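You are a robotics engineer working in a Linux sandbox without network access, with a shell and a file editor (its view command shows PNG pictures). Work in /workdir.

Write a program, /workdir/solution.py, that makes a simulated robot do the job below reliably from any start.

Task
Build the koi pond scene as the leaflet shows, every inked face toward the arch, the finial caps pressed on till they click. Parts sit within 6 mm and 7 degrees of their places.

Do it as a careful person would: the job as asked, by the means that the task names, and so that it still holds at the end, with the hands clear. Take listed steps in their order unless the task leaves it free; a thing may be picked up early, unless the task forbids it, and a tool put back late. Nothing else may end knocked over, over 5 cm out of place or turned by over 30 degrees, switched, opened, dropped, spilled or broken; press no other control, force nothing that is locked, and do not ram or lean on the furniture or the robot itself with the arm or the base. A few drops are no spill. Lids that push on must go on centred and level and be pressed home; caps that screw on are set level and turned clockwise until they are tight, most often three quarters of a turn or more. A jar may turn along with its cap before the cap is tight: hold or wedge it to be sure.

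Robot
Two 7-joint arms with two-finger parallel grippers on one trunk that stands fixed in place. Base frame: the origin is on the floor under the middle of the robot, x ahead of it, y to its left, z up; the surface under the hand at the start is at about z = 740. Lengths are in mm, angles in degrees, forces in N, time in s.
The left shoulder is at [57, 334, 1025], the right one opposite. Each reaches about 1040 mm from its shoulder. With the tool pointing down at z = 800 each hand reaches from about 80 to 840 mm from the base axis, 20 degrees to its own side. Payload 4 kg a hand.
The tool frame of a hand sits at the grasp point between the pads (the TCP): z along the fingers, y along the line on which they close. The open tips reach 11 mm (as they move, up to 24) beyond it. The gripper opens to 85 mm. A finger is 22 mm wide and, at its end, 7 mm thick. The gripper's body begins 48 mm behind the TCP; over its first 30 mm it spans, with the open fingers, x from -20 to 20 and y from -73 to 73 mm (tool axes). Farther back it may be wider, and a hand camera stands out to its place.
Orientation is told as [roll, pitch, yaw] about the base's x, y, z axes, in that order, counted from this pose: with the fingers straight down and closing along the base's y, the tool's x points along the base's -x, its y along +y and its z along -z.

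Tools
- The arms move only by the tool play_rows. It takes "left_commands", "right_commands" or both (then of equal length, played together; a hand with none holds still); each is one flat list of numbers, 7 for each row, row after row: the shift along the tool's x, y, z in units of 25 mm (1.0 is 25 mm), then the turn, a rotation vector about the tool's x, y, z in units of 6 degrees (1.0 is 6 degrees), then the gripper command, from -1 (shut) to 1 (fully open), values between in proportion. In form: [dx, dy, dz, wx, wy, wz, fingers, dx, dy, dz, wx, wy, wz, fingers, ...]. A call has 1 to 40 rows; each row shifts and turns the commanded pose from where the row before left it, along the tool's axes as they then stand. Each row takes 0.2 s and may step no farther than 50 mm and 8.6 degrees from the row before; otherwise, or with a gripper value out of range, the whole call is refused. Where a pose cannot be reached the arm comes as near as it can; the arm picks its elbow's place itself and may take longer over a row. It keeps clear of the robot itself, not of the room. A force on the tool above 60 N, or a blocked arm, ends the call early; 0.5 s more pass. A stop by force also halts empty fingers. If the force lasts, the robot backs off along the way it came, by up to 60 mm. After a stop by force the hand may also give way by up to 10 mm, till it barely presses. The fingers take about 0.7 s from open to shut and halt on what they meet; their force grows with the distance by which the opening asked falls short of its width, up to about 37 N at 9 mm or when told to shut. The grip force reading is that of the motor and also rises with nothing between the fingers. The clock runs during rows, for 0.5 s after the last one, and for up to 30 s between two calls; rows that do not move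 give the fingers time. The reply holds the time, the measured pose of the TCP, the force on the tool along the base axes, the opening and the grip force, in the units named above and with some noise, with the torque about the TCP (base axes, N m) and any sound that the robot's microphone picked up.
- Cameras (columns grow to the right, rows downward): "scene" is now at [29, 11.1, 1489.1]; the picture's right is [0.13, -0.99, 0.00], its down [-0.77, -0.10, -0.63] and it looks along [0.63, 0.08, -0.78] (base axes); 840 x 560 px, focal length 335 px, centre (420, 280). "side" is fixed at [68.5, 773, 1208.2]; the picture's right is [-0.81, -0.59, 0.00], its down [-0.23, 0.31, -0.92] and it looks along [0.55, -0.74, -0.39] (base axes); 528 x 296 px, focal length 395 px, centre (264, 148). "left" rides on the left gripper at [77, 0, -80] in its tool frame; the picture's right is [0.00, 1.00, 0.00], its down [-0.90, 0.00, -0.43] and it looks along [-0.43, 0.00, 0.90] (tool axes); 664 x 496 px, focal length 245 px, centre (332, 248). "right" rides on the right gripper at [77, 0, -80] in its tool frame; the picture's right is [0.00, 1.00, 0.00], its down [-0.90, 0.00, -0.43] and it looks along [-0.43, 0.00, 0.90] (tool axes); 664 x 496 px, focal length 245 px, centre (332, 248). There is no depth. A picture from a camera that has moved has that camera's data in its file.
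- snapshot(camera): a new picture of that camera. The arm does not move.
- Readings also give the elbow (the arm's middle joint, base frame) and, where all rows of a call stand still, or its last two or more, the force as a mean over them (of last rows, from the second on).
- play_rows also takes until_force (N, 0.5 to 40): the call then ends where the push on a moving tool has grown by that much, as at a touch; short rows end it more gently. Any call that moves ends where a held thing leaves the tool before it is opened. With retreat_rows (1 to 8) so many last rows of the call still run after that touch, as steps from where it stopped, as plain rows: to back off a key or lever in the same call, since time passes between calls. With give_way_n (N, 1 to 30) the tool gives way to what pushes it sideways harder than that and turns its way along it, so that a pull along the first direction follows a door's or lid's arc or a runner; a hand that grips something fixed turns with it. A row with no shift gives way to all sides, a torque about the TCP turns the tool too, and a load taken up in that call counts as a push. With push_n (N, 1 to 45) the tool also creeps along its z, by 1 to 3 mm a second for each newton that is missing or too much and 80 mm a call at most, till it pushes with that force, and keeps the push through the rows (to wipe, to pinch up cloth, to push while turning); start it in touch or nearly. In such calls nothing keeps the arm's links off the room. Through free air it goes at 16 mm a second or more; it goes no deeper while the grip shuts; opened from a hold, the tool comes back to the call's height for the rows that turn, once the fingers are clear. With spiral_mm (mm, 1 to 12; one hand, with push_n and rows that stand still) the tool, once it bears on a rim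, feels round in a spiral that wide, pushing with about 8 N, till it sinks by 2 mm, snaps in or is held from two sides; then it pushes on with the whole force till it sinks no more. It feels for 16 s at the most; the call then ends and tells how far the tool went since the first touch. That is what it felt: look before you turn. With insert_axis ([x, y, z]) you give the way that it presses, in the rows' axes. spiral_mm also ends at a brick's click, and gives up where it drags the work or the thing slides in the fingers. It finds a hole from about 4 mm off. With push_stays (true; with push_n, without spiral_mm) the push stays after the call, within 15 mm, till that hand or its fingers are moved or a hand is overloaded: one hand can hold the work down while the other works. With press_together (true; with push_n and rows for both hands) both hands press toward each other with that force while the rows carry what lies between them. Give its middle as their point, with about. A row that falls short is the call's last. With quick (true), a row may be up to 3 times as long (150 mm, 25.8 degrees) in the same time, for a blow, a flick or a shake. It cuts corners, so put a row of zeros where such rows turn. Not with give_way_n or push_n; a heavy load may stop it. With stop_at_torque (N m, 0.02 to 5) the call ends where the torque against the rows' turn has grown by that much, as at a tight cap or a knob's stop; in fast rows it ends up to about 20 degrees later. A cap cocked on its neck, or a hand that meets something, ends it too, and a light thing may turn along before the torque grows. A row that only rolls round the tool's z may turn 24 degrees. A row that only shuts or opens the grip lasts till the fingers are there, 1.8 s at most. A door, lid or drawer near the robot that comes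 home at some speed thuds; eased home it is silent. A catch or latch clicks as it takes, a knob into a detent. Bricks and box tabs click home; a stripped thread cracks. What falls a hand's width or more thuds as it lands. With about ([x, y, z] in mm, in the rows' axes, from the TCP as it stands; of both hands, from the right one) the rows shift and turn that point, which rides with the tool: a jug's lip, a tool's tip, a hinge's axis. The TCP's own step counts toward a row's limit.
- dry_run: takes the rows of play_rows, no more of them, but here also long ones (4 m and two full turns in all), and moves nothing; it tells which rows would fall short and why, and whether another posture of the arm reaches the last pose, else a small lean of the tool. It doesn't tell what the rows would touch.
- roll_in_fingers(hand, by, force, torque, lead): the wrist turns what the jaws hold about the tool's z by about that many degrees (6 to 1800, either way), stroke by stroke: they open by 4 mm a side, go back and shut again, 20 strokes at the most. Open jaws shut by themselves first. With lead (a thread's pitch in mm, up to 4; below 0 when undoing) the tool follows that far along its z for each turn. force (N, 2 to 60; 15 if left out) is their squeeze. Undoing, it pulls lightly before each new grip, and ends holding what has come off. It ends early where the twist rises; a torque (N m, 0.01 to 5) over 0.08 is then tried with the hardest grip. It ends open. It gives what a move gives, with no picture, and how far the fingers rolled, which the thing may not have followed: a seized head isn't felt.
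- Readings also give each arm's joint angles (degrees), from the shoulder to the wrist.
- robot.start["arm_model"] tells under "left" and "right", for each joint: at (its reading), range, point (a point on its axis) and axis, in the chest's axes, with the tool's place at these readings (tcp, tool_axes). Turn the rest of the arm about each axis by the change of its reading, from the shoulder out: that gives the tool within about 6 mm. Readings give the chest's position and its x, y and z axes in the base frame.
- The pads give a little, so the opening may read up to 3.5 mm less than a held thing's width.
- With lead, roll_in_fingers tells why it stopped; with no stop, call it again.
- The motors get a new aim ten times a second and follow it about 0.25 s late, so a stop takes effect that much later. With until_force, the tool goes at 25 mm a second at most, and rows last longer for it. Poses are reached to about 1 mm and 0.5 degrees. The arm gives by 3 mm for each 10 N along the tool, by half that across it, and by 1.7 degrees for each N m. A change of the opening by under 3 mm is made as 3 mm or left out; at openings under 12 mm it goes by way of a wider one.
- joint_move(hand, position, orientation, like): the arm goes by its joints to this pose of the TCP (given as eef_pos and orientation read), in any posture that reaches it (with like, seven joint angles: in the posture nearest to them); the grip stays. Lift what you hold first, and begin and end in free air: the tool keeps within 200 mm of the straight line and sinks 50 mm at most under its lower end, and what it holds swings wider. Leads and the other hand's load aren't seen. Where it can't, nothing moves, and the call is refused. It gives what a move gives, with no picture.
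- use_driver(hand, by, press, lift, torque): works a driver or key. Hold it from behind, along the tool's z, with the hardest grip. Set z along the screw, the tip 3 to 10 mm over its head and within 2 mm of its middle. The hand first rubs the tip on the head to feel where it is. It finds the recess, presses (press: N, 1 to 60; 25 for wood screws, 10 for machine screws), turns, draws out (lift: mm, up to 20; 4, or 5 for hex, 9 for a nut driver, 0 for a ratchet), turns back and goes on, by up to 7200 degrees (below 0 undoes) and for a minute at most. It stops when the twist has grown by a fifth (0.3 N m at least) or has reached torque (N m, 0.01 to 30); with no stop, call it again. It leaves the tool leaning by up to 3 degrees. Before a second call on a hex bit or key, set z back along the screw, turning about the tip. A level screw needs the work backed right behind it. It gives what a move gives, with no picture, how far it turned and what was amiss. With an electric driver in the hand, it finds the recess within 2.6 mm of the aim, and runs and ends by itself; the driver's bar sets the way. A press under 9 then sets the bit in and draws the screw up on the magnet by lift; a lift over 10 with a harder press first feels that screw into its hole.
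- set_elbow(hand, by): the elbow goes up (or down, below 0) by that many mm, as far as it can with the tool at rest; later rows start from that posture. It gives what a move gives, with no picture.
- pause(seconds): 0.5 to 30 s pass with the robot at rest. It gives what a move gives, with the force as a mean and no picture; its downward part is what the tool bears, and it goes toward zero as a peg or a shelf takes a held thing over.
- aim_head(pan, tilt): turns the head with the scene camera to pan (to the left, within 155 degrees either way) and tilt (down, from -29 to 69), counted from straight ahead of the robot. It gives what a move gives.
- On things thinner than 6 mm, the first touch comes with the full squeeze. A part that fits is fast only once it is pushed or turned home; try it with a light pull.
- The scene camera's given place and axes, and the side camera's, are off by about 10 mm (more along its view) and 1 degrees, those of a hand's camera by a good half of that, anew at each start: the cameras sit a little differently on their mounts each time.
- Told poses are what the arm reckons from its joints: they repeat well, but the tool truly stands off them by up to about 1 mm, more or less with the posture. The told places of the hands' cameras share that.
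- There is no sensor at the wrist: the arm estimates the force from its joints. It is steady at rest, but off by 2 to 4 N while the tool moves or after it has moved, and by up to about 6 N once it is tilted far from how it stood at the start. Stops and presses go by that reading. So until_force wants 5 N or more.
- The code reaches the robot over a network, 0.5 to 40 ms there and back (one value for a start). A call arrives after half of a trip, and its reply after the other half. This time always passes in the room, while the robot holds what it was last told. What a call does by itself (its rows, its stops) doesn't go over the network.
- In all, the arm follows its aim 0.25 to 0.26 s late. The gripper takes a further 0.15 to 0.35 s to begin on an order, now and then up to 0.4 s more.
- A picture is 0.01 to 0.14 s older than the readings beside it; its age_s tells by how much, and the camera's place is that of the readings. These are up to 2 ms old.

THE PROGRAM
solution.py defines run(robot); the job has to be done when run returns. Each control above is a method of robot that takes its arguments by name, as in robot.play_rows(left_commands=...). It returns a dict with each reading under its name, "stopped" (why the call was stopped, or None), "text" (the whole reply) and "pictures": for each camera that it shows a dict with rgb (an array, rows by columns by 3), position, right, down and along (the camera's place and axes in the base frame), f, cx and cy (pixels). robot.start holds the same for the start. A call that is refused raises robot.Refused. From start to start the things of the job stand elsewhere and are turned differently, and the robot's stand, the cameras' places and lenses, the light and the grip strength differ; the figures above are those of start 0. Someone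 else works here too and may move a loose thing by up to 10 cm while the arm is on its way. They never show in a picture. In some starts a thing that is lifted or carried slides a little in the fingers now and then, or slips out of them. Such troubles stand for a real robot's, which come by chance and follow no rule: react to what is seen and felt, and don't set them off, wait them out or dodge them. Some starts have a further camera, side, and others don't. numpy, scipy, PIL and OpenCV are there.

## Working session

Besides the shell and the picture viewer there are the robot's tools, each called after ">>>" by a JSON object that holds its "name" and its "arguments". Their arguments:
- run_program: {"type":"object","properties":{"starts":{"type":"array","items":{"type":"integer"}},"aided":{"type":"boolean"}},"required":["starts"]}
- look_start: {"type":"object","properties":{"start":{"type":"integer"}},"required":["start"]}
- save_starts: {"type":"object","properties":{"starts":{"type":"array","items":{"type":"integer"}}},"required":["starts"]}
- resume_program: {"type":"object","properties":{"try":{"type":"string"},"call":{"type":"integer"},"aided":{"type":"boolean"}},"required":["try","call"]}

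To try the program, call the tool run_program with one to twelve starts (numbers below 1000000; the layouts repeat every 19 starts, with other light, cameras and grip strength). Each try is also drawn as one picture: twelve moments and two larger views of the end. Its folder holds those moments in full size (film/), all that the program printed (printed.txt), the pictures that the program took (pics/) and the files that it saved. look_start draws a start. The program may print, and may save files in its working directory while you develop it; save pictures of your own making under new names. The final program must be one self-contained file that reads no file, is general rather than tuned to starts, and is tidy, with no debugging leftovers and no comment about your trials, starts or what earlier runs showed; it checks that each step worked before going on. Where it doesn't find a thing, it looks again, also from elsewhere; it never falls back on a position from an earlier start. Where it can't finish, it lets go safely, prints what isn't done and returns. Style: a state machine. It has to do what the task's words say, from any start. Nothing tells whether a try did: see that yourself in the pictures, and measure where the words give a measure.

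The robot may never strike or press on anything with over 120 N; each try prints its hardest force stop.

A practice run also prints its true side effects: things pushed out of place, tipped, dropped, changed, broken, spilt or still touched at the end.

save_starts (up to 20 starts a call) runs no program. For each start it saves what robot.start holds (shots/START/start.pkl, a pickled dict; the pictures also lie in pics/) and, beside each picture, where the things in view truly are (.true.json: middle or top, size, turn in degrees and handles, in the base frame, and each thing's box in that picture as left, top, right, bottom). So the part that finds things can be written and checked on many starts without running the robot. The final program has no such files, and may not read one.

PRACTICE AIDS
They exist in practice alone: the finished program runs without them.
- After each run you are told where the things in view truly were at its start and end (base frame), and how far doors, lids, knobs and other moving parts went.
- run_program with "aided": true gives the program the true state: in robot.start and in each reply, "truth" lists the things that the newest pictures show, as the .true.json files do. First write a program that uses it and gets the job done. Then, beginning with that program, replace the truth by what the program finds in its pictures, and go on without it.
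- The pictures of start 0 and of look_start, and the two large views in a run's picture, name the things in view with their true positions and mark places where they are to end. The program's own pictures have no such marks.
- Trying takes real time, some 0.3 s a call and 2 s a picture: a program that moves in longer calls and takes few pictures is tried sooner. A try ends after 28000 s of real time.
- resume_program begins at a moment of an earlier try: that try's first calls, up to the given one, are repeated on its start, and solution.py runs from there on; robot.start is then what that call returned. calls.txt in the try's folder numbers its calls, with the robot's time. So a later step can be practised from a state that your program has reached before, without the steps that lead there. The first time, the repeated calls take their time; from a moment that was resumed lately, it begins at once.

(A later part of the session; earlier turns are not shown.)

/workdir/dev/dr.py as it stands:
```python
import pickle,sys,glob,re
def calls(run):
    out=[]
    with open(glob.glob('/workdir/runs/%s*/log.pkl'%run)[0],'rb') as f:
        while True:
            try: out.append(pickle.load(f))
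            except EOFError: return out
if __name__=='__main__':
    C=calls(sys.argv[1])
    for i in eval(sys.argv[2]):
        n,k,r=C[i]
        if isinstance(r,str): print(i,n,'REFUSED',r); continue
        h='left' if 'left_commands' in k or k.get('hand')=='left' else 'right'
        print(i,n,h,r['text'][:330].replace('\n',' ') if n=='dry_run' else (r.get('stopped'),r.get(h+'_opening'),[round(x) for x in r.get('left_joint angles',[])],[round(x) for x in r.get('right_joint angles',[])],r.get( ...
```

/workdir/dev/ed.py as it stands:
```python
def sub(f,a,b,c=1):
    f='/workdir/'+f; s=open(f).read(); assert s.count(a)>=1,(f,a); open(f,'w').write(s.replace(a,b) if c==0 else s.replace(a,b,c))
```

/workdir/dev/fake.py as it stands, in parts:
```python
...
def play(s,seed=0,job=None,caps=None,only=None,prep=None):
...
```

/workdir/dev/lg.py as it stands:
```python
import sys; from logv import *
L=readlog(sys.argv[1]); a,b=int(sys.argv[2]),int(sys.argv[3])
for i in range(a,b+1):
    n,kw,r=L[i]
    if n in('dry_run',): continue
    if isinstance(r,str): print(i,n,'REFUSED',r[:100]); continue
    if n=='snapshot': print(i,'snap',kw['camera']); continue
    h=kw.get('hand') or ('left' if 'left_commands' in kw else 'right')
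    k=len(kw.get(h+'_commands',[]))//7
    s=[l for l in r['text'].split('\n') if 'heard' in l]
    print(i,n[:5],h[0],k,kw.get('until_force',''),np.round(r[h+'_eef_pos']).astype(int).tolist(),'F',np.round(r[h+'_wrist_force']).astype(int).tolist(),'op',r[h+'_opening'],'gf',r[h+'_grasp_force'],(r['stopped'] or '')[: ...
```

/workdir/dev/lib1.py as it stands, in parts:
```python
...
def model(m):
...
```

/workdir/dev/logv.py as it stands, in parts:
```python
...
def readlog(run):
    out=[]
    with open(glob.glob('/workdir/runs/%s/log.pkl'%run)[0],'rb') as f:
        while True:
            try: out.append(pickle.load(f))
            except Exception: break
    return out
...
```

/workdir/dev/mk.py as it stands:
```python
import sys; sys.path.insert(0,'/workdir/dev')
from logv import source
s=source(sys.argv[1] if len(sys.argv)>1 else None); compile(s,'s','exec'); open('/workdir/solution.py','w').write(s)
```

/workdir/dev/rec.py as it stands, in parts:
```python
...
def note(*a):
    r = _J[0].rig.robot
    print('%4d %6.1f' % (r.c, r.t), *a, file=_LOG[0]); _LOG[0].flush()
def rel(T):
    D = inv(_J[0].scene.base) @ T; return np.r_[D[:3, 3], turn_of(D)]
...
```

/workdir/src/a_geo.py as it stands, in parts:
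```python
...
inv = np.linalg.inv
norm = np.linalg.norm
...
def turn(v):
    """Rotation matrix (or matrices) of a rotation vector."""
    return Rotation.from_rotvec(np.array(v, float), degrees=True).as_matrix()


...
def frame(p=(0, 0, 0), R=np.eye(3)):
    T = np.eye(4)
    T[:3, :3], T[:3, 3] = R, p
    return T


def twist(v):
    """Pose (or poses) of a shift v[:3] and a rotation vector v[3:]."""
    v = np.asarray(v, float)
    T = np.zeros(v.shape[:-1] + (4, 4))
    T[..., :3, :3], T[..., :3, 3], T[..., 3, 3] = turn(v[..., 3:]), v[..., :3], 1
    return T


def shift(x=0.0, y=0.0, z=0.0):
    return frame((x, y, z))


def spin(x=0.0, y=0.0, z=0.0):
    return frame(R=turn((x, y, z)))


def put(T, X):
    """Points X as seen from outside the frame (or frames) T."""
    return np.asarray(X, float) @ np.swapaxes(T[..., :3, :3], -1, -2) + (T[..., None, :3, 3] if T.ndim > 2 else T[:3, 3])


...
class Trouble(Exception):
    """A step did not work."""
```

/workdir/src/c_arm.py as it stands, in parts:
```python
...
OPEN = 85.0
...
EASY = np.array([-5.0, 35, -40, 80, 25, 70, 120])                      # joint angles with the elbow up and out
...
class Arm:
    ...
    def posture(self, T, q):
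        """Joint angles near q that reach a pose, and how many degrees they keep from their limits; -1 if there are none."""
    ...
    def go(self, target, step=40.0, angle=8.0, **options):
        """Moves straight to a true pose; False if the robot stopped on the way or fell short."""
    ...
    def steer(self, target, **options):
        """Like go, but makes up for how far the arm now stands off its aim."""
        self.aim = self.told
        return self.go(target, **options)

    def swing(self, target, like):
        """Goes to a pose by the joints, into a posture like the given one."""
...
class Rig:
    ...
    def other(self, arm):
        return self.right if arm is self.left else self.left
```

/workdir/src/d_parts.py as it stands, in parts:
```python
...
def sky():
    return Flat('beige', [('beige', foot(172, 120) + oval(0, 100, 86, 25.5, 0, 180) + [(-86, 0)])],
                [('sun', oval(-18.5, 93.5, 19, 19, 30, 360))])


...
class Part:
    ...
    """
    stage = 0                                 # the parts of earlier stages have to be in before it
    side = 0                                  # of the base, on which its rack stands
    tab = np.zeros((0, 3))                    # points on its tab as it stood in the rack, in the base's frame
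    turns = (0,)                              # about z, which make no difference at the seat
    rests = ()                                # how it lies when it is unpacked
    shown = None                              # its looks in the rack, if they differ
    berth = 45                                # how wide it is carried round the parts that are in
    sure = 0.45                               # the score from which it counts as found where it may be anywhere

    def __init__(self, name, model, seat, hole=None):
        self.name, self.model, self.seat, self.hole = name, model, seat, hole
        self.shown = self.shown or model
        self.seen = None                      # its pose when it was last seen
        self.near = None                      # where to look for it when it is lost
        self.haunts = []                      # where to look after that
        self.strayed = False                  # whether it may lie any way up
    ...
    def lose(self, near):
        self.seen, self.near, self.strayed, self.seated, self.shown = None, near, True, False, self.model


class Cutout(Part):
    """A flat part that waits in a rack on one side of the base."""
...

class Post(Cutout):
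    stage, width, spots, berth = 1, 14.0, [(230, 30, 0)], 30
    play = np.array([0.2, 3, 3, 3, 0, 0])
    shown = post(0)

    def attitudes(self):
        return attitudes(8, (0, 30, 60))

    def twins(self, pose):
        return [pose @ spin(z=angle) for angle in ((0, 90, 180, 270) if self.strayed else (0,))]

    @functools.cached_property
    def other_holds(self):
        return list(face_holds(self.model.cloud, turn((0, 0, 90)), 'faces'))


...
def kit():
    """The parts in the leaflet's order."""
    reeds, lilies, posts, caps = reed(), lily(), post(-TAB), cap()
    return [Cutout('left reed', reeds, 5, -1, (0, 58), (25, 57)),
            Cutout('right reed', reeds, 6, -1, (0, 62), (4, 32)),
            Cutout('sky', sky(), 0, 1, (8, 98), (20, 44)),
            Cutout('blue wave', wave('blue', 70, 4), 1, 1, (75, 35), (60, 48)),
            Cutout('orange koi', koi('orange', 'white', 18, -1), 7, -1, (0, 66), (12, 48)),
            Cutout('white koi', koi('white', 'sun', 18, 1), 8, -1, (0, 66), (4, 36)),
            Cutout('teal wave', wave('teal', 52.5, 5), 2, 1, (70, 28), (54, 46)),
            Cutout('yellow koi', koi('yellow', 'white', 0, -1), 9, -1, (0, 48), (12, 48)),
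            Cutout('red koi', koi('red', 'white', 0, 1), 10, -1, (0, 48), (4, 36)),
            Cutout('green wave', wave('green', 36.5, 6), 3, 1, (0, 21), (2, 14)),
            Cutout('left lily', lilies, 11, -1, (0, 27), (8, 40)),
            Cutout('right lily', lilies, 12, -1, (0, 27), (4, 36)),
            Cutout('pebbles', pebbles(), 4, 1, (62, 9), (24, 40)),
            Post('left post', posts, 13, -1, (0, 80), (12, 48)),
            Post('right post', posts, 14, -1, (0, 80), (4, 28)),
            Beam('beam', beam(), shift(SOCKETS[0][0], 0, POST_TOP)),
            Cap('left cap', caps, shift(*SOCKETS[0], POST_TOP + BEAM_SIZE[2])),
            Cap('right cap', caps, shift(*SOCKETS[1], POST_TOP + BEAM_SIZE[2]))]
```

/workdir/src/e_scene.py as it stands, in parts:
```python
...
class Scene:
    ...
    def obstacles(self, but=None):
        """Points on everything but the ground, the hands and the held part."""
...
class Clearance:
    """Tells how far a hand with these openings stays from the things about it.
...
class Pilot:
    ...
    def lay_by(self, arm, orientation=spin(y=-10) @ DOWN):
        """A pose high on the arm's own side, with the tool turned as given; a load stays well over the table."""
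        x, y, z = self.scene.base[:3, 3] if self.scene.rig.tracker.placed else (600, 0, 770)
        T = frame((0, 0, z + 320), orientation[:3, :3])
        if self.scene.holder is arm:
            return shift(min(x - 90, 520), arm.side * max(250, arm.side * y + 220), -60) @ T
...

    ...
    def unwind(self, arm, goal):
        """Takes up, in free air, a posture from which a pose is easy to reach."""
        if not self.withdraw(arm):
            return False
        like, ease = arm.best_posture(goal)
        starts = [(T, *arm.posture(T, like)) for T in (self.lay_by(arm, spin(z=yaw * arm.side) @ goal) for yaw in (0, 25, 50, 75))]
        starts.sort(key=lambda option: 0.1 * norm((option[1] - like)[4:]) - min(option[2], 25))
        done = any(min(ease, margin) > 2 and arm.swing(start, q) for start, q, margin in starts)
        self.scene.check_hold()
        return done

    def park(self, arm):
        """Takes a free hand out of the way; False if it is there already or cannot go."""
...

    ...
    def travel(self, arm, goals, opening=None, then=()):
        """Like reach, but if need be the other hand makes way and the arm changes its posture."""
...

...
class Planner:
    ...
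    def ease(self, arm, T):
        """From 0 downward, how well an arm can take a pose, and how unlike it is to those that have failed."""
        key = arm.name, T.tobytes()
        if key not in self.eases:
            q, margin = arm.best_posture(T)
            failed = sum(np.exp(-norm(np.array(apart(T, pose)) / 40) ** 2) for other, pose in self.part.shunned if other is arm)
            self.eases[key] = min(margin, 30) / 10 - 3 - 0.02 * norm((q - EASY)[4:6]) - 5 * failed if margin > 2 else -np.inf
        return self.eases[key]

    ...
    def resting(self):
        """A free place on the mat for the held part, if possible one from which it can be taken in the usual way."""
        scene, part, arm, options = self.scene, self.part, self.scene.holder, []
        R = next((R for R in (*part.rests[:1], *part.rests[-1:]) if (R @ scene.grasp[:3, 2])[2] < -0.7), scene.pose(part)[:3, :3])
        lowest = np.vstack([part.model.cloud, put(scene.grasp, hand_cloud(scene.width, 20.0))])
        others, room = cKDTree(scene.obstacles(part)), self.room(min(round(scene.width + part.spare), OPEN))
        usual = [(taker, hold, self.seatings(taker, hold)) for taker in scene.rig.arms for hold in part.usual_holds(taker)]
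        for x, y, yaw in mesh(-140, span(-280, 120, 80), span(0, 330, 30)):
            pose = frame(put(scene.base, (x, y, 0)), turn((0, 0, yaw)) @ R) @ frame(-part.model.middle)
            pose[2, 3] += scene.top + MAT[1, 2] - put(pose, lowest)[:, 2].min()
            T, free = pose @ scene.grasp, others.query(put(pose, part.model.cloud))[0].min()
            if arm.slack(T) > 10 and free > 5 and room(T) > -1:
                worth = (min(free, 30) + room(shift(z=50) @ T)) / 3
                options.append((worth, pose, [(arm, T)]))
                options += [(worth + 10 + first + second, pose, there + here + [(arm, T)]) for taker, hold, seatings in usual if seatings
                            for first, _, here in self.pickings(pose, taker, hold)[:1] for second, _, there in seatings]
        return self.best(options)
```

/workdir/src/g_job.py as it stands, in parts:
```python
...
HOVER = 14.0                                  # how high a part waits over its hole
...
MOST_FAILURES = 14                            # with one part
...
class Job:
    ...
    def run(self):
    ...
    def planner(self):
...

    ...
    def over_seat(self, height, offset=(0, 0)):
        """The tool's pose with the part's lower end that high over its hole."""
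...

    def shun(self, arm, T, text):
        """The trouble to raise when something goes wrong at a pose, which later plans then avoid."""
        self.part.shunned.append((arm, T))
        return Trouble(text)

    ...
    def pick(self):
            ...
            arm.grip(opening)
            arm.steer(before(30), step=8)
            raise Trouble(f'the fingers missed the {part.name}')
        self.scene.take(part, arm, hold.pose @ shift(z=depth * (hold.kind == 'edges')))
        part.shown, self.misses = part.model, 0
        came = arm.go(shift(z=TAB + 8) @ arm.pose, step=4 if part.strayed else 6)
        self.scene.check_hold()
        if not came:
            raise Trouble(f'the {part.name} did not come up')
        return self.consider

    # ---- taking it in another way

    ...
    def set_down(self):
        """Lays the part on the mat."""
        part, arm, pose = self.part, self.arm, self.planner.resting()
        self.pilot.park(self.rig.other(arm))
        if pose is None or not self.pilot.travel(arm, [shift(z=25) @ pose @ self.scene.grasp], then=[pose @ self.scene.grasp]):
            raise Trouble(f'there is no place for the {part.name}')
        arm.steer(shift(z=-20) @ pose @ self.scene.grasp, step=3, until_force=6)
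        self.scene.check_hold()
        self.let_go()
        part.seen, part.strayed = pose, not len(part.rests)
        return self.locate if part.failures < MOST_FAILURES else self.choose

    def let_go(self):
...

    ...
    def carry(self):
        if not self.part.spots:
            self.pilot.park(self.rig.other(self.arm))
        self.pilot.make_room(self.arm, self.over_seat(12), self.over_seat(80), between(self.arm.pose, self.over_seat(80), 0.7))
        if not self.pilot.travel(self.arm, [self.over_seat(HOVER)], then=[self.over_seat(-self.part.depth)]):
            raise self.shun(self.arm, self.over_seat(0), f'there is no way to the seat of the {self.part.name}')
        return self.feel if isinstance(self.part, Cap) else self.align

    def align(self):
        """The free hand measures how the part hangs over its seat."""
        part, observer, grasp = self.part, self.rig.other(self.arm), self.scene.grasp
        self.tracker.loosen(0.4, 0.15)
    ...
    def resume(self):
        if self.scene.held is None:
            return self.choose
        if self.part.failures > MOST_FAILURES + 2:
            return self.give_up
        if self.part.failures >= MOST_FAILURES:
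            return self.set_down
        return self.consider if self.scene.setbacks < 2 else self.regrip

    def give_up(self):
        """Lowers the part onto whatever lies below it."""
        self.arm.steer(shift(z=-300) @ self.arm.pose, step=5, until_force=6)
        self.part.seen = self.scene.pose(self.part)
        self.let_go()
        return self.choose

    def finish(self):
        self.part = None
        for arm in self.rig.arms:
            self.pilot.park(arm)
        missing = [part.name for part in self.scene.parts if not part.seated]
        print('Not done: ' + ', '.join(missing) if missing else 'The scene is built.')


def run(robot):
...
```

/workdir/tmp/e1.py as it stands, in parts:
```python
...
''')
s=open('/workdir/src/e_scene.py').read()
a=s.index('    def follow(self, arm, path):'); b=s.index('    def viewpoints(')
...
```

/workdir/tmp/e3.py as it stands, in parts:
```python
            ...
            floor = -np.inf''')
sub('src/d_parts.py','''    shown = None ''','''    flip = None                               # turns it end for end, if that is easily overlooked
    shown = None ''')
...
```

```bash
cd /workdir/dev; PYTHONPATH=.:$PYTHONPATH python - <<'E'
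from ed import sub
sub('src/e_scene.py','''        starts = [(T, *arm.posture(T, like)) for T in (self.lay_by(arm, spin(z=yaw * arm.side) @ goal) for yaw in (0, 25, 50, 75))]
        starts.sort(key=lambda option: 0.1 * norm((option[1] - like)[4:]) - min(option[2], 25))
        done = any(min(ease, margin) > 2 and arm.swing(start, q) for start, q, margin in starts)
''','''        starts = [(T, *arm.posture(T, like)) for T in (self.lay_by(arm, spin(z=yaw * arm.side) @ goal) for yaw in (0, 25, 50, 75))]
        starts.sort(key=lambda option: 0.1 * norm((option[1] - like)[4:]) - min(option[2], 25))
        done = any(min(ease, margin) > 2 and arm.swing(shift(z=rise) @ start, q) for rise in (0, 80, 150) for start, q, margin in starts)
''')
sub('src/e_scene.py','''        """From 0 downward, how well an arm can take a pose, and how unlike it is to those that have failed."""''',
'''        """From 0 downward, how well an arm can take a pose; it is worse on the other arm's side, and like one that has failed."""''')
sub('src/e_scene.py','''            self.eases[key] = min(margin, 30) / 10 - 3 - 0.02 * norm((q - EASY)[4:6]) - 5 * failed if margin > 2 else -np.inf
''','''            cost = 0.02 * norm((q - EASY)[4:6]) + (min(T[1, 3] * arm.side, 0) / 130) ** 2 + 5 * failed
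            self.eases[key] = min(margin, 30) / 10 - 3 - cost if margin > 2 else -np.inf
''')
sub('src/e_scene.py','''        others, room = cKDTree(scene.obstacles(part)), self.room(min(round(scene.width + part.spare), OPEN))
''','''        others, room = cKDTree(scene.obstacles(part)), self.room(min(round(scene.width + part.spare), OPEN))
        way = Clearance(scene, scene.width, arm)
''')
sub('src/e_scene.py','''                worth = (min(free, 30) + room(shift(z=50) @ T)) / 3
''','''                worth = (min(free, 30) + way(shift(z=50) @ T)) / 3
''')
sub('src/g_job.py','''        part, arm, pose = self.part, self.arm, self.planner.resting()
        self.pilot.park(self.rig.other(arm))
        if pose is None or not self.pilot.travel(arm, [shift(z=25) @ pose @ self.scene.grasp], then=[pose @ self.scene.grasp]):
            raise Trouble(f'there is no place for the {part.name}')
        arm.steer(shift(z=-20) @ pose @ self.scene.grasp, step=3, until_force=6)
''','''        self.pilot.park(self.rig.other(self.arm))
        part, arm, pose = self.part, self.arm, self.planner.resting()
        if pose is None:
            raise Trouble(f'there is no place for the {part.name}')
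        T = pose @ self.scene.grasp
        if not self.pilot.travel(arm, [shift(z=25) @ T], then=[T]):
            raise self.shun(arm, T, f'there is no way to a place for the {part.name}')
        arm.steer(shift(z=-20) @ T, step=3, until_force=6)
''')
sub('src/g_job.py','''        if self.part.failures > MOST_FAILURES + 2:
            return self.give_up
''','''        if self.part.failures > MOST_FAILURES + 2 or isinstance(self.part, Cap) and self.scene.setbacks > 8:
            return self.give_up
''')
sub('src/g_job.py','''        self.part.seen = self.scene.pose(self.part)
        self.let_go()
''','''        self.part.lose(put(self.scene.pose(self.part), self.part.model.middle))
        self.let_go()
''')
E
cat fake.py | head -120; cat fd.py
```

```text
"""kinematic stand-in: python fake.py start [seed]"""
import sys, pickle, types, time
from logv import *
OFF=[(0,0),(-50,-50),(0,-100),(0,50),(-100,-100),(-50,-100),(0,-100),(0,-100),(-50,0),(50,-50),(50,-100),(-100,0),(-150,-50),(-50,0),(-100,0),(-50,50),(-50,0),(-100,-150),(0,50)]
RACKPOS={'left reed':(85,-335),'right reed':(85,-175),'sky':(85,255),'blue wave':(25,255),'teal wave':(-35,255),'green wave':(-95,255),'pebbles':(-155,255),'white koi':(10,-165),'yellow koi':(10,-250),'orange koi':(10,-335),'red koi':(-65,-335),'left lily':(-65,-250),'right lily':(-65,-170),'left post':(85,-282),'right post':(85,-228)}
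LEAF={3:(173,-192),11:(133,-190),13:(145,-205),15:(135,-252)}
CAPS={3:[(-117,-335,240),(133.8,-243.4,208)],11:[(-120,-250,30),(137,-214,0)],13:[(-120,-250,130),(180,-335,270)],15:[(-120,-250,200),(165,-295,270)]}
def play(s,seed=0,job=None,caps=None,only=None,prep=None):
    ns={}; d='/workdir/tmp/f%d_%d'%(s,seed); os.makedirs(d,exist_ok=True); os.chdir(d)
    exec(compile(source(job).replace("def _ckpt(self):","def _ckpt(self):\n    return"),'sol','exec'),ns); g=types.SimpleNamespace(**ns); rng=np.random.default_rng(seed*100+s)
    put,shift,spin,inv,frame,norm=g.put,g.shift,g.spin,g.inv,g.frame,g.norm
    st=pickle.load(open('/workdir/shots/%d/start.pkl'%s,'rb')); B=shift(615+OFF[s][0],100+OFF[s][1],769)
    body=g.Rig(types.SimpleNamespace(start=st)); kit=g.kit(); T={}
    for p in kit:
        if p.name in RACKPOS: T[p.name]=B@shift(*RACKPOS[p.name],-3)
    T['beam']=B@shift(-150-10*rng.random(),rng.uniform(-20,20),-20)@spin(z=rng.choice([0,0,-15,20]))
    caps=caps or CAPS.get(s)
    for k,n in enumerate(('left cap','right cap')):
        while True:
            c=caps[k] if caps else (rng.uniform(-180,-95),rng.uniform(-340,-150),rng.uniform(0,360)) if k==0 or rng.random()<.75 else (rng.uniform(130,200),rng.uniform(-320,-215),rng.uniform(0,360))
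            T[n]=B@shift(*c[:2],-20 if c[0]<115 else -29)@spin(z=c[2])@(np.eye(4) if c[2]==0 else shift(z=9.7)@frame(R=kit[-1].rests[0])); X=put(inv(B)@T[n],kit[-1].model.cloud)
            if caps or ((X[:,0].max()<-85.5 or X[:,0].min()>115) and (k==0 or norm((T[n]-T['left cap'])[:3,3])>38)): break
    models={p.name:p.model for p in kit}
    class Fake:
        class Refused(Exception): pass
        def __init__(f):
            f.start=st; f.t=0; f.q={a.name:a.read('joint angles') for a in body.arms}; f.T={a.name:a.chain(f.q[a.name])[0] for a in body.arms}; f.op={'left':85.,'right':85.}; f.held={}; f.drop=None; f.floor=-29
            f.start={**st,**f.reply()}
        def reply(f,text='',stopped=None):
            r={'time_s':f.t,'text':text,'stopped':stopped,'chest position':st['chest position'],'chest axes':st['chest axes']}
            for n in f.q:
                r.update({n+'_eef_pos':f.T[n][:3,3].round(2),n+'_orientation':g.Rotation.from_matrix((f.T[n]@g.DOWN)[:3,:3]).as_euler('xyz',degrees=True),n+'_joint angles':f.q[n],n+'_opening':round(f.op[n],1),n+'_wrist_force':np.zeros(3),n+'_grasp_force':0,n+'_elbow':getattr(body,n).chain(f.q[n])[1][3]})
            return r
        def step(f,n,q,goal):
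            a=getattr(body,n); low,high=a.model['range'].T
            for k in range(25):
                tool,points,axes=a.chain(q); miss=np.r_[goal[:3,3]-tool[:3,3],5*g.turn_of(goal@inv(tool))]
                if norm(miss)<.1: return q,True
                J=np.vstack([np.radians(np.cross(axes,tool[:3,3]-points)).T,5*axes.T]); w=np.clip(np.minimum(q-low,high-q)/25,.02,1)
                undo=w[:,None]*J.T@inv(J*w@J.T+.02*np.eye(6)); ease=(np.clip(low+25-q,0,None)-np.clip(q-high+25,0,None))*.1*(k==0); s=undo@miss+ease-undo@J@ease
                q=np.clip(q+s/max(1,np.abs(s).max()/10),low,high)
            return q,norm(miss)<3
        def meets(f,n,q):
            def bones(n,q):
                tool,P,_=getattr(body,n).chain(q); W=put(tool,(0,0,-309)); E=P[3]; return np.vstack([np.linspace(E,W,9),np.linspace(W,put(tool,(0,0,-110)),5)])
            o='left' if n=='right' else 'right'; return g.cKDTree(bones(o,f.q[o])).query(bones(n,q))[0].min()<112
        def rows(f,kw):
            n='left' if 'left_commands' in kw else 'right'; return n,np.reshape(kw[n+'_commands'],(-1,7))
        def dry_run(f,**kw):
            n,rows=f.rows(kw); q,A=f.q[n],f.T[n]
            if len(rows)>40: raise f.Refused('long')
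            for r in rows:
                Z=A@g.twist(np.r_[r[:3]*25,r[3:6]*6]); m=int(max(norm(r[:3])*25/40,norm(r[3:6])*6/8))+1
                for t in np.arange(1,m+1)/m:
                    q,ok=f.step(n,q,g.between(A,Z,t))
                    if not ok or f.meets(n,q): return f.reply('would fall short')
                A=Z
            return f.reply('ok')
        def play_rows(f,until_force=None,**kw):
            n,rows=f.rows(kw); A=f.T[n]; text=''; f.t+=.5
            assert len(rows)<=40 and norm(rows[:,:3],axis=1).max()<=2 and norm(rows[:,3:6],axis=1).max()*6<=8.6
            for r in rows:
                A=A@g.twist(np.r_[r[:3]*25,r[3:6]*6]); f.t+=.2
                if n in f.held and 'cap' in f.held[n][0] and until_force and r[:3]@A[2,:3]<0:
                    P=inv(B)@A@f.held[n][1]
                    if P[2,2]>.99 and 110<P[2,3]<133: 
                        text='heard: snap' if until_force>15 else ''; return f.reply(text,'force')
                if until_force and n not in f.held and r[:3]@A[2,:3]<0 and put(inv(B)@A,g.mesh(0,(-f.op[n]/2,f.op[n]/2),g.tip_at(f.op[n])))[:,2].min()<f.floor:
                    f.T[n]=shift(z=f.floor-put(inv(B)@A,g.mesh(0,(-f.op[n]/2,f.op[n]/2),g.tip_at(f.op[n])))[:,2].min())@A; return f.reply(text,'force')
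                if f.drop and n in f.held and f.drop(f,n): f.held.pop(n); f.op[n]=0; return f.reply(text,'the held thing left the tool')
                q,ok=f.step(n,f.q[n],A); f.q[n]=q; f.T[n]=getattr(body,n).chain(q)[0] if not ok else A
                if not ok: return f.reply('short','short')
                w=(r[6]+1)*42.5
                if n in f.held:
                    T[f.held[n][0]]=f.T[n]@f.held[n][1]
                    if w>f.op[n]:
                        name=f.held.pop(n)[0]; P=inv(B)@T[name]
                        if put(P,models[name].cloud)[:,2].min()<-18: T[name]=shift(z=-20-put(P,models[name].cloud)[:,2].min())@T[name]
                    else: continue
                if w<f.op[n]:
                    for name,m in sorted(models.items(),key=lambda x:norm(put(T[x[0]],x[1].middle)-f.T[n][:3,3])):
                        X=put(inv(f.T[n])@T[name],m.cloud); X=X[(abs(X[:,0])<11)&(X[:,2]<g.tip_at(w if w>30 else 20)+.5)&(X[:,2]>-14)&(abs(X[:,1])<f.op[n]/2)]
                        if len(X) and np.ptp(X[:,1])>w: w=np.ptp(X[:,1]); f.held[n]=(name,inv(f.T[n])@T[name]); break
                f.op[n]=w
            return f.reply(text)
        def joint_move(f,hand,position,orientation,like):
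            goal=frame(position,g.Rotation.from_euler('xyz',orientation,degrees=True).as_matrix())@g.DOWN; q,e=getattr(body,hand).posture(goal,np.array(like))
            if e<0 or f.meets(hand,q): raise f.Refused('no')
            f.q[hand],f.T[hand]=q,goal; f.t+=8
            if hand in f.held: T[f.held[hand][0]]=goal@f.held[hand][1]
            return f.reply()
        def set_elbow(f,hand,by):
            q=f.q[hand]; a=getattr(body,hand); f.t+=3
            for k in range(60):
                tool,P,axes=a.chain(q); J=np.vstack([np.radians(np.cross(axes,tool[:3,3]-P)).T,5*axes.T]); n=np.linalg.svd(J)[2][-1]*3
                dz=a.chain(q+n)[1][3][2]-P[3][2]
                if abs(dz)<.7: break
                q2,ok=f.step(hand,q+n*np.sign(dz),f.T[hand])
                if not ok: break
                q=q2
            f.q[hand]=q; return f.reply()
        def pause(f,seconds): f.t+=seconds+.5; return f.reply()
        def snapshot(f,camera):
            C=f.T[camera]@g.CAMERA; return {**f.reply(),'pictures':{camera:dict(rgb=np.zeros((496,664,3),np.uint8),position=C[:3,3],right=C[:3,0],down=C[:3,1],along=C[:3,2],f=245.,cx=332,cy=248)}}
    F=Fake()
    def update(self,arm,view):
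        self.support=self.expected=100; self.x[38:]=np.r_[B[:3,3],0]
    g.Tracker.update=update; ns['find_base']=lambda v,t:np.r_[B[:3,3],0]
    def seen(model,view,P,hid):
        n=len(model.outline(view,P,hid)[0]); return .8 if n>.3*len(model.contour(put(inv(P),view.eye))[0]) else .1
    def names(model): return [p.name for p in ns['_J'][0].scene.parts if model in (p.model,p.shown)]
    def match(self,views,batches,free,hid):
        C=np.vstack(batches); N=names(self)
        if not N: return (B@shift(*LEAF.get(s,(160,-200)),-29)@spin(y=30),.8)
        d=[norm(C[:,:3,3]-T[n][:3,3],axis=1).min() for n in N]; P=T[N[int(np.argmin(d))]]; return (P,seen(self,views[0],P,hid)) if min(d)<8 else (C[0],0.)
    g.Model.match=match; ns['_hook'](g.Model,'match',ns['_m'])
    def seek(self,views,turns,low,high,free,hid,taken):
        J=ns['_J'][0]; best=(frame(low),0.)
        for n in names(self):
            X=put(T[n],self.cloud); P=T[n]
"""drop recovery in the stand-in: python fd.py cases [layout]"""
from fake import *
ORDER=['left reed','right reed','sky','blue wave','orange koi','white koi','teal wave','yellow koi','red koi','green wave','left lily','right lily','pebbles','left post','right post','beam','left cap','right cap']
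FILES=sorted(glob.glob('/workdir/runs/*/drop_*.pkl'),key=lambda f:(f.split('/')[3],ORDER.index(f.split('drop_')[1][:-4].replace('_',' ').rstrip('0123456789'))))
def one(k,s):
    d=pickle.load(open(FILES[k],'rb')); P=np.linalg.inv(d['base'])@pickle.load(open('/workdir/tmp/g%d.pkl'%k,'rb'))[0]; i=ORDER.index(d['part'])
    def prep(ns,T,B,F):
        def drop(f,n):
            J=ns['_J'][0]
            if J.about is None or ns['norm']((T[d['part']]-B@P)[:2,3])>60 and J.height>45 and not hasattr(f,'n'): f.n=1; return False
            if not hasattr(f,'n'): return False
            f.drop=None; T[d['part']]=B@P; lose=J.part.lose
            J.part.lose=lambda near,c=[0]:(lose(near if c[0] else ns['put'](B@P,J.part.model.middle)+(15,-20,40)),c.__setitem__(0,1)); return True
        F.drop=drop
        setup=ns['setup']
        def setup2(job):
            setup(job)
            for p,(a,b) in zip(job.scene.parts[:i],d['parts']):
                if not b: p.seated=False; p.failures=99; T[p.name]=ns['shift'](z=-999)
        if DROPSET: ns['setup']=setup2
    print(k,d['part'],np.round(P[:3,3]),'nx',P[:3,0].round(2),end=' ')
    play(s,100+k,only=[i],prep=prep)
    N=open('notes.txt').read().split('slipped out')[-1]
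    print('      ',' '.join(l.split()[2].lower() if l.split()[2]!='plan' else '('+' '.join(l.split()[3:5])+')' for l in N.split('\n')[1:] if len(l.split())>2 and (l.split()[2].isupper() or l.split()[2]=='plan'))[:400],flush=True)
DROPSET=True
if __name__=='__main__':
    for k in eval(sys.argv[1]): one(k,int(sys.argv[2]) if len(sys.argv)>2 else 0)
```

```bash
cd /workdir/dev; sed -n '120,200p' fake.py
```

```text
            X=put(T[n],self.cloud); P=T[n]
            if any(p is not J.part and p.model is self and norm((P-Q)[:3,3])<5 for p,Q in J.scene.known()): continue
            if (X[:,:2].min(0)>low[:2]).all() and (X[:,:2].max(0)<high[:2]).all() and low[2]-(2 if len(views)>1 else 10)<X[:,2].min()<high[2]+2 and np.mean([seen(self,v,P,hid) for v in views])>.44:
                if (len(turns)>100 or abs(turns[:,2]@P[2,:3]).max()>.9): best=(P,.8)
        return [best]
    g.Model.seek=g.Finial.seek=seek; ns['_SEEKS']=False; ns['_hook'](g.Model,'seek',ns['_seek']); ns['_hook'](g.Finial,'seek',ns['_seek']); g.Flat.faced=lambda self,views,pose,hid:pose
    g.Model.refine=lambda self,views,pose,free,hid:pose
    class R:
        def __init__(r,f): r.f=io.BytesIO(); r.start=f.start; r.Refused=f.Refused; r.n=r.c=r.t=0
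        def __getattr__(r,name):
            def call(**kw): r.c+=1; x=getattr(F,name)(**kw); r.t=F.t; r.n+=name=='snapshot'; return x
            return call
    ns['Rec']=R
    if only:
        def setup(job):
            for k,p in enumerate(job.scene.parts):
                if k not in only and k<max(only): p.seated=True; T[p.name]=B@p.seat
                elif k not in only: p.failures=99
            for p in job.scene.parts[:15]: p.tab=put(shift(*RACKPOS[p.name],-3),p.model.cloud[p.model.cloud[:,2]<-1]*(0,1,0))
        ns['setup']=setup
    if prep: prep(ns,T,B,F)
    out=io.StringIO(); t0=time.time()
    with contextlib.redirect_stdout(out): ns['run'](F)
    N=open('notes.txt').read()
    print(s,seed,'t %.0f'%F.t,'real %.0f'%(time.time()-t0),'swings',N.count('joint_move'),'noroute',N.count('no route'),'|',out.getvalue().split('Not done')[0].replace('Trouble: ','').replace('\n',' | ')[:500],[p.name for k,p in enumerate(ns['_J'][0].scene.parts) if not p.seated and (not only or k in only)],flush=True)
    return ns
if __name__=='__main__':
    for s in eval(sys.argv[1]+','): play(s,int(sys.argv[2]) if len(sys.argv)>2 else 0,only=eval(sys.argv[3]) if len(sys.argv)>3 else None)
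```

```bash
cd /workdir/dev; cat > fc.py <<'E'
"""cap fuzz in the stand-in"""
from fake import *
for k in eval(sys.argv[1]):
    rng=np.random.default_rng(k); s=int(rng.integers(19))
    def one():
        m=rng.random(); a=rng.uniform(1,360)
        if m<.45: a=rng.choice([90,270])+rng.uniform(-35,35); return (-85.5-9.7*abs(np.sin(np.radians(a)))-max(0,14*np.cos(np.radians(a)))-.6,rng.uniform(-330,-160),a)
        if m<.6: return (rng.uniform(-170,-125),rng.uniform(-140,300),a)
        if m<.75: return (rng.uniform(135,190),rng.uniform(-340,-260),a)
        return (rng.uniform(-215,-112),rng.uniform(-400,-150),a)
    while True:
        c=[one(),one()]
        if np.hypot(c[0][0]-c[1][0],c[0][1]-c[1][1])>45: break
    if k==0: s,c=5,[(-100,-201,64),(-173,-186,296)]
    print(k,np.round(c).astype(int).tolist(),end=' ')
    play(s,k,caps=c,only=[16,17])
E
export OMP_NUM_THREADS=1 OPENBLAS_NUM_THREADS=1; (timeout 560 python fc.py "range(0,24,2)" > ../tmp/f1.txt 2>&1 &  timeout 560 python fc.py "range(1,24,2)" > ../tmp/f2.txt 2>&1; wait); cat ../tmp/f1.txt ../tmp/f2.txt | sed 's/The scene is built.//' | cut -c1-330
```

```text
0 [[-100, -201, 64], [-173, -186, 296]] 5 0 t 198 real 37 swings 1 noroute 15 |  |  []
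2 [[-101, -228, 61], [138, -318, 68]] 15 2 t 224 real 40 swings 0 noroute 10 |  |  []
4 [[-166, 127, 351], [-95, -182, 247]] 13 4 t 227 real 37 swings 2 noroute 4 |  |  []
6 [[-96, -162, 261], [153, -286, 243]] 8 6 t 201 real 27 swings 2 noroute 16 |  |  []
8 [[-134, -183, 115], [-98, -312, 81]] 13 8 t 144 real 19 swings 0 noroute 1 |  |  []
10 [[-95, -243, 245], [-97, -167, 85]] 14 10 t 232 real 42 swings 3 noroute 10 |  |  []
12 [[-197, -313, 69], [-101, -178, 63]] 11 12 t 211 real 37 swings 2 noroute 1 |  |  []
14 [[-101, -221, 295], [-138, 66, 275]] 2 14 t 265 real 65 swings 3 noroute 14 | the left cap is out of reach. | the left cap is out of reach. |  |  []
16 [[-95, -212, 246], [-147, -359, 355]] 10 16 t 189 real 30 swings 0 noroute 13 |  |  []
18 [[140, -262, 102], [-144, 69, 232]] 16 18 t 227 real 30 swings 2 noroute 14 |  |  []
20 [[-146, 40, 45], [-94, -212, 124]] 16 20 t 212 real 36 swings 2 noroute 8 |  |  []
22 [[-96, -252, 101], [-129, -387, 307]] 14 22 t 173 real 20 swings 1 noroute 2 |  |  []
1 [[-117, -322, 53], [-96, -237, 264]] 8 1 t 181 real 23 swings 2 noroute 3 |  |  []
3 [[-97, -230, 85], [151, -288, 344]] 15 3 t 236 real 41 swings 1 noroute 12 |  |  []
5 [[-186, -387, 186], [-94, -322, 238]] 12 5 t 242 real 27 swings 5 noroute 4 | the left cap is out of reach. |  |  []
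7 [[-192, -325, 279], [-130, -201, 3]] 17 7 t 190 real 22 swings 2 noroute 5 |  |  []
9 [[-100, -208, 289], [-120, -393, 310]] 8 9 t 219 real 24 swings 3 noroute 5 |  |  []
11 [[-169, -75, 217], [-202, -163, 26]] 2 11 t 194 real 28 swings 0 noroute 2 |  |  []
13 [[-188, -381, 292], [-215, -172, 221]] 17 13 t 267 real 34 swings 6 noroute 27 | the left cap is out of reach. | the left cap is out of reach. |  |  []
15 [[-210, -257, 125], [-96, -252, 259]] 17 15 t 255 real 39 swings 5 noroute 10 | the right cap is out of reach. | the right cap is out of reach. |  |  []
17 [[-95, -160, 241], [-157, -248, 14]] 14 17 t 166 real 24 swings 1 noroute 2 |  |  []
19 [[-209, -322, 99], [165, -315, 281]] 11 19 t 170 real 29 swings 1 noroute 8 |  |  []
21 [[140, -290, 256], [-203, -160, 153]] 5 21 t 187 real 38 swings 1 noroute 21 |  |  []
23 [[141, -288, 47], [-193, -221, 73]] 0 23 t 200 real 32 swings 0 noroute 11 |  |  []
```

```bash
cd /workdir/dev; cat sl.py | head -30; python lg.py 028_start52 87 93 | cut -c1-200; python lg.py 028_start52 551 557 | cut -c1-200;  python lg.py 028_start52 966 972 | cut -c1-200; ls ../runs/*/drop_*sky* ; python - <<'E'
from logv import *
L=readlog('028_start52')
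for i in (93,557,972): print(L[i][2]['text'][:500].replace('\n',' | '))
E
```

```text
from dr import *
import numpy as np,re,glob,os
n=m=0
for f in sorted(glob.glob('/workdir/runs/0[12]*/notes.txt')):
    run=f.split('/')[3]; L=open(f).read().split('\n'); g=None; k=sum(' grip ' in l and l.split()[4]=='0' for l in L)
    if not any('slipped out' in l for l in L): print(run,k,end='; '); continue
    try: C=calls(run)
    except Exception: continue
    print('\n',run,'grips',k)
    for l in L:
        w=l.split()
        if len(w)>4 and w[2]=='grip' and w[4]=='0': g=(int(w[0]),w[3],float(w[1]))
        if 'slipped out' in l and g and int(w[0])<len(C):
            try: print('   ',w[3],w[4],'dt %.1f'%(float(w[1])-g[2]),np.round(np.subtract(C[int(w[0])][2][g[1]+'_eef_pos'],C[g[0]][2][g[1]+'_eef_pos'])))
            except Exception: pass
87 play_ r 5 12 [599, -246, 846] F [-1, 0, 0] op 19.6 gf 0.1 
88 play_ r 2  [599, -246, 846] F [0, 1, 0] op 2.8 gf 38.9 
89 play_ r 4  [599, -247, 869] F [-2, 1, -2] op 2.8 gf 38.5 
91 play_ r 5  [599, -248, 945] F [-1, 2, -2] op 2.8 gf 38.8 
92 play_ r 4  [571, -247, 944] F [1, 2, -3] op 2.8 gf 38.9 
93 play_ r 14  [571, -132, 945] F [-2, 0, 1] op 0.0 gf 35.6 stopped in row 5 (right hand): the held thing left the tool; the comma heard: thud
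551 play_ l 4  [421, 356, 833] F [-1, -2, 0] op 2.8 gf 39.0 
553 play_ r 2  [497, 49, 884] F [0, 1, -3] op 12.0 gf 0.0 
554 play_ r 12  [347, -380, 1088] F [0, 2, -2] op 12.0 gf 0.2 
556 play_ l 2  [422, 356, 849] F [1, -2, -1] op 2.8 gf 39.1 
557 play_ l 9  [422, 234, 849] F [0, 0, 0] op 0.0 gf 31.3 stopped in row 5 (left hand): the held thing left the tool; the comman
966 snap left
967 play_ l 4  [393, -200, 795] F [1, -1, 0] op 28.0 gf 0.1 
968 play_ l 5 12 [392, -200, 774] F [0, -3, 1] op 28.0 gf 0.1 
969 play_ l 2  [393, -201, 775] F [0, -2, 0] op 19.6 gf 43.8 
970 play_ l 4  [394, -201, 797] F [1, -2, -2] op 20.0 gf 0.0 
972 play_ l 7  [394, -202, 804] F [2, -2, -2] op 0.0 gf 33.9 stopped in row 1 (left hand): the held thing left the tool; the comman
../runs/017_start2/drop_sky.pkl
time_s: 121.0 | left_eef_pos: [347.3, 398.6, 1088.4] | left_orientation: [0.3, -10.1, 0.1] | left_wrist_force: [1.3, -1.2, 0.6] | left_ft_torque: [0.17, -0.12, 0.01] | left_opening: 85.3 | left_grasp_force: 0.1 | left_joint angles: [-102.8, 28.3, -120.2, 106.6, 28.3, 79.4, 158.1] | left_elbow: [3.0, 515.9, 1397.9] | right_eef_pos: [571.4, -131.5, 944.7] | right_orientation: [-0.1, 24.8, -90.0] | right_wrist_force: [-2.1, 0.2, 1.0] | right_ft_torque: [-0.34, -0.27, -0.01] | right_opening: 0.0 | right_grasp_force: 35.6 | right
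time_s: 770.8 | left_eef_pos: [422.1, 234.3, 848.9] | left_orientation: [0.1, 1.7, 90.0] | left_wrist_force: [0.3, -0.1, 0.3] | left_ft_torque: [-0.01, -0.11, 0.04] | left_opening: 0.0 | left_grasp_force: 31.3 | left_joint angles: [-15.6, 31.5, -40.1, 115.7, 27.6, 42.0, 48.9] | left_elbow: [267.0, 394.9, 1386.2] | right_eef_pos: [347.4, -379.8, 1088.6] | right_orientation: [0.0, -9.9, -0.2] | right_wrist_force: [-1.3, 1.4, -2.4] | right_ft_torque: [-0.22, -0.14, -0.03] | right_opening: 12.0 | right_grasp_force: 0.0 | right_j
time_s: 1306.3 | left_eef_pos: [393.7, -201.5, 804.1] | left_orientation: [-0.1, -3.9, -2.7] | left_wrist_force: [1.9, -1.8, -2.0] | left_ft_torque: [0.25, 0.1, 0.0] | left_opening: 0.0 | left_grasp_force: 33.9 | left_joint angles: [40.5, 62.8, -45.8, 64.0, 47.2, 68.5, 97.1] | left_elbow: [347.9, 94.0, 1220.9] | right_eef_pos: [351.6, -380.6, 1089.2] | right_orientation: [0.2, -9.8, 0.4] | right_wrist_force: [0.4, -0.6, -1.7] | right_ft_torque: [-0.01, 0.18, 0.11] | right_opening: 85.3 | right_grasp_force: 0.1 | right_joint 
```

```bash
cd /workdir/dev; PYTHONPATH=.:$PYTHONPATH python - <<'E'
from ed import sub
sub('src/d_parts.py','''    sure = 0.45 ''','''    stoop = 0                                 # by how many degrees it leans toward the robot while it is carried
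    sure = 0.45 ''')
sub('src/d_parts.py','''class Post(Cutout):
''','''class Backdrop(Cutout):
    """A panel that is too large for the fingers once it lies flat; it is carried leaning toward parts that would catch it."""
    stoop = 4


class Post(Cutout):
''')
sub('src/d_parts.py',"Cutout('sky', sky()","Backdrop('sky', sky()")
sub('src/g_job.py','''    def shun(self, arm, T, text):''','''    def stooped(self, T):
        """A pose of the tool, turned so that the part leans as it is to be carried."""
        return frame(T[:3, 3], turn((0, -self.part.stoop, 0)) @ T[:3, :3])

    def shun(self, arm, T, text):''')
sub('src/g_job.py','''            raise Trouble(f'the {part.name} did not come up')
''','''            raise Trouble(f'the {part.name} did not come up')
        if part.stoop and not part.strayed:
            arm.go(self.stooped(arm.pose), angle=2)
''')
sub('src/g_job.py','''[self.over_seat(HOVER)], then=''','''[self.stooped(self.over_seat(HOVER))], then=''')
E
grep -n "BASE_SIZE =" ../src/*.py; grep -n "^HOLES" -A6 ../src/*.py
cat > j9.py <<'E'
# deliberate drops at given places (|y| of the part from the base's middle, rise of the opened hand)
DROP={'sky':[(200,0),(130,35),(60,35)],'orange koi':[(45,35)],'yellow koi':[(20,35)],'green wave':[(40,25)],'left lily':[(30,25)]}; SKIP=range(11,18); MOST_FAILURES=8; BUDGET=42*60
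def setup(job):
    call=job.rig.call
    for k in SKIP: job.scene.parts[k].failures=99
    def wrapped(tool,**kw):
        if _tm.time()-_T0>BUDGET: raise SystemExit
        s=job.scene; key=s.holder and s.holder.name+'_commands'
        if tool=='play_rows' and key in kw and DROP.get(s.held.name) and 'until_force' not in kw:
            rows=np.reshape(kw[key],(-1,7)); n=s.held.name; y,up=DROP[n][0]; T=s.holder.pose
            for k,r in enumerate(rows):
                T=T@twist(np.r_[r[:3]*25,r[3:6]*6])
                if r[6]<-.9 and abs(rel(T@inv(s.grasp))[1])<y and (abs(rel(T@inv(s.grasp))[1]-rel(s.holder.pose@inv(s.grasp))[1])>3):
                    DROP[n].pop(0); w=2*(s.width+7)/85-1; z=[0.]*6; more=rows[k+1:k+5].copy(); more[:,6]=w
                    if up: call(tool,**{key:rows[:k+1].ravel().tolist()+(z+[w])*3+(list(T[2,:3]*up/50)+[0,0,0,w])*2})
                    else: call(tool,**{key:rows[:k+1].ravel().tolist()+more.ravel().tolist()})
                    call(tool,**{key:(z+[-1.])*2}); note('DROPPED',n,rel(T@inv(s.grasp))[:3].round(),'op',s.holder.opening)
                    job.rig.state={**job.rig.state,'stopped':'the held thing left the tool' if s.holder.opening<1 else 'stop'}; return job.rig.state
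        return call(tool,**kw)
    job.rig.call=wrapped
def main(job):
    try: job.run()
    except SystemExit: note('BUDGET')
E
export OMP_NUM_THREADS=1 OPENBLAS_NUM_THREADS=1; python fake.py 6,17 0 "[2,3]"; cd ..; python dev/mk.py j9.py
```

```text
../src/b_vis.py:76:BASE_SIZE = np.array([188.0, 230.0, 20.0])
../src/b_vis.py:78:HOLES = ([((4 - row) * PITCH, 0.0, 3.7, 121.2) for row in range(0, 9, 2)]
../src/b_vis.py-79-         + [((4 - row) * PITCH, s * y, 3.7, 17.2) for row, y in ((1, 60), (3, 32), (5, 50), (7, 26)) for s in (1, -1)]
../src/b_vis.py-80-         + [(x, y, 14.8, 14.8) for x, y in SOCKETS])
../src/b_vis.py-81-
../src/b_vis.py-82-
../src/b_vis.py-83-def hole_edges():
../src/b_vis.py-84-    """Points on the rims of the base's holes, in facing pairs, with their outward directions and their holes."""
6 0 t 141 real 15 swings 0 noroute 0 |  []
17 0 t 173 real 18 swings 1 noroute 15 |  []
```

>>> {"name": "run_program", "arguments": {"starts": [6]}}

```text
start 6: the program ran to its end; ended at 2269 s after 1496 calls; force stops 0; side effects: none; picture: runs/029_start6/film.png
truly, at the start (base frame, mm): sky panel middle [700.0, 255.0, 822.0], turned -90.0 degrees; reed cutout middle [700.0, -174.0, 813.0], turned -90.0 degrees; reed cutout middle [700.0, -334.0, 813.0], turned -90.0 degrees; wave panel middle [640.0, 255.0, 794.0], turned -90.0 degrees; koi cutout middle [625.0, -335.0, 801.0], turned -90.0 degrees; koi cutout middle [625.0, -165.0, 801.0], turned -90.0 degrees; wave panel middle [580.0, 255.0, 786.0], turned -90.0 degrees; koi cutout middle [625.0, -249.0, 792.0], turned -90.0 degrees; koi cutout middle [550.0, -335.0, 792.0], turned -90.0 degrees; wave panel middle [520.0, 255.0, 778.0], turned -90.0 degrees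; lily cutout middle [550.0, -170.0, 782.0], turned -90.0 degrees; lily cutout middle [550.0, -250.0, 782.0], turned -90.0 degrees; pebble panel middle [460.0, 255.0, 771.0], turned -90.0 degrees; arch post middle [700.0, -228.0, 829.0], turned -90.0 degrees; arch post middle [700.0, -282.0, 829.0], turned -90.0 degrees; arch beam middle [468.0, 0.0, 757.0], turned -90.0 degrees
truly, at the end (base frame, mm): sky panel middle [721.0, 238.0, 767.0], turned -90.0 degrees; reed cutout middle [672.0, -60.0, 816.0], turned -90.0 degrees; reed cutout middle [672.0, 60.0, 816.0], turned -90.0 degrees; wave panel middle [653.0, 0.0, 797.0], turned -90.0 degrees; koi cutout middle [634.0, 32.0, 804.0], turned -89.0 degrees; koi cutout middle [634.0, -32.0, 804.0], turned -90.0 degrees; wave panel middle [615.0, 0.0, 789.0], turned -90.0 degrees; koi cutout middle [596.0, 50.0, 795.0], turned -90.0 degrees; koi cutout middle [596.0, -50.0, 795.0], turned -90.0 degrees; wave panel middle [503.0, 52.0, 762.0], turned -90.0 degrees; lily cutout middle [550.0, -170.0, 782.0], turned -90.0 degrees; lily cutout middle [473.0, 33.0, 755.0], turned -13.0 degrees; pebble panel middle [460.0, 255.0, 771.0], turned -90.0 degrees; arch post middle [700.0, -228.0, 829.0], turned -90.0 degrees; arch post middle [700.0, -282.0, 829.0], turned -90.0 degrees; arch beam middle [437.0, -2.0, 757.0], turned -79.0 degrees
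Trouble: the sky slipped out.
Trouble: the orange koi slipped out.
Trouble: the yellow koi slipped out.
Trouble: the fingers missed the yellow koi.
Trouble: the yellow koi cannot be held out.
Trouble: the green wave slipped out.
Trouble: the fingers missed the green wave.
Trouble: the fingers missed the green wave.
Trouble: the left lily slipped out.
Trouble: the fingers missed the left lily.
Trouble: the fingers met something at the left lily.
Trouble: the fingers met something at the left lily.
Trouble: the fingers missed the left lily.
Trouble: the fingers met something at the left lily.
Trouble: the fingers met something at the left lily.
Not done: sky, green wave, left lily, right lily, pebbles, left post, right post, beam, left cap, right cap
```

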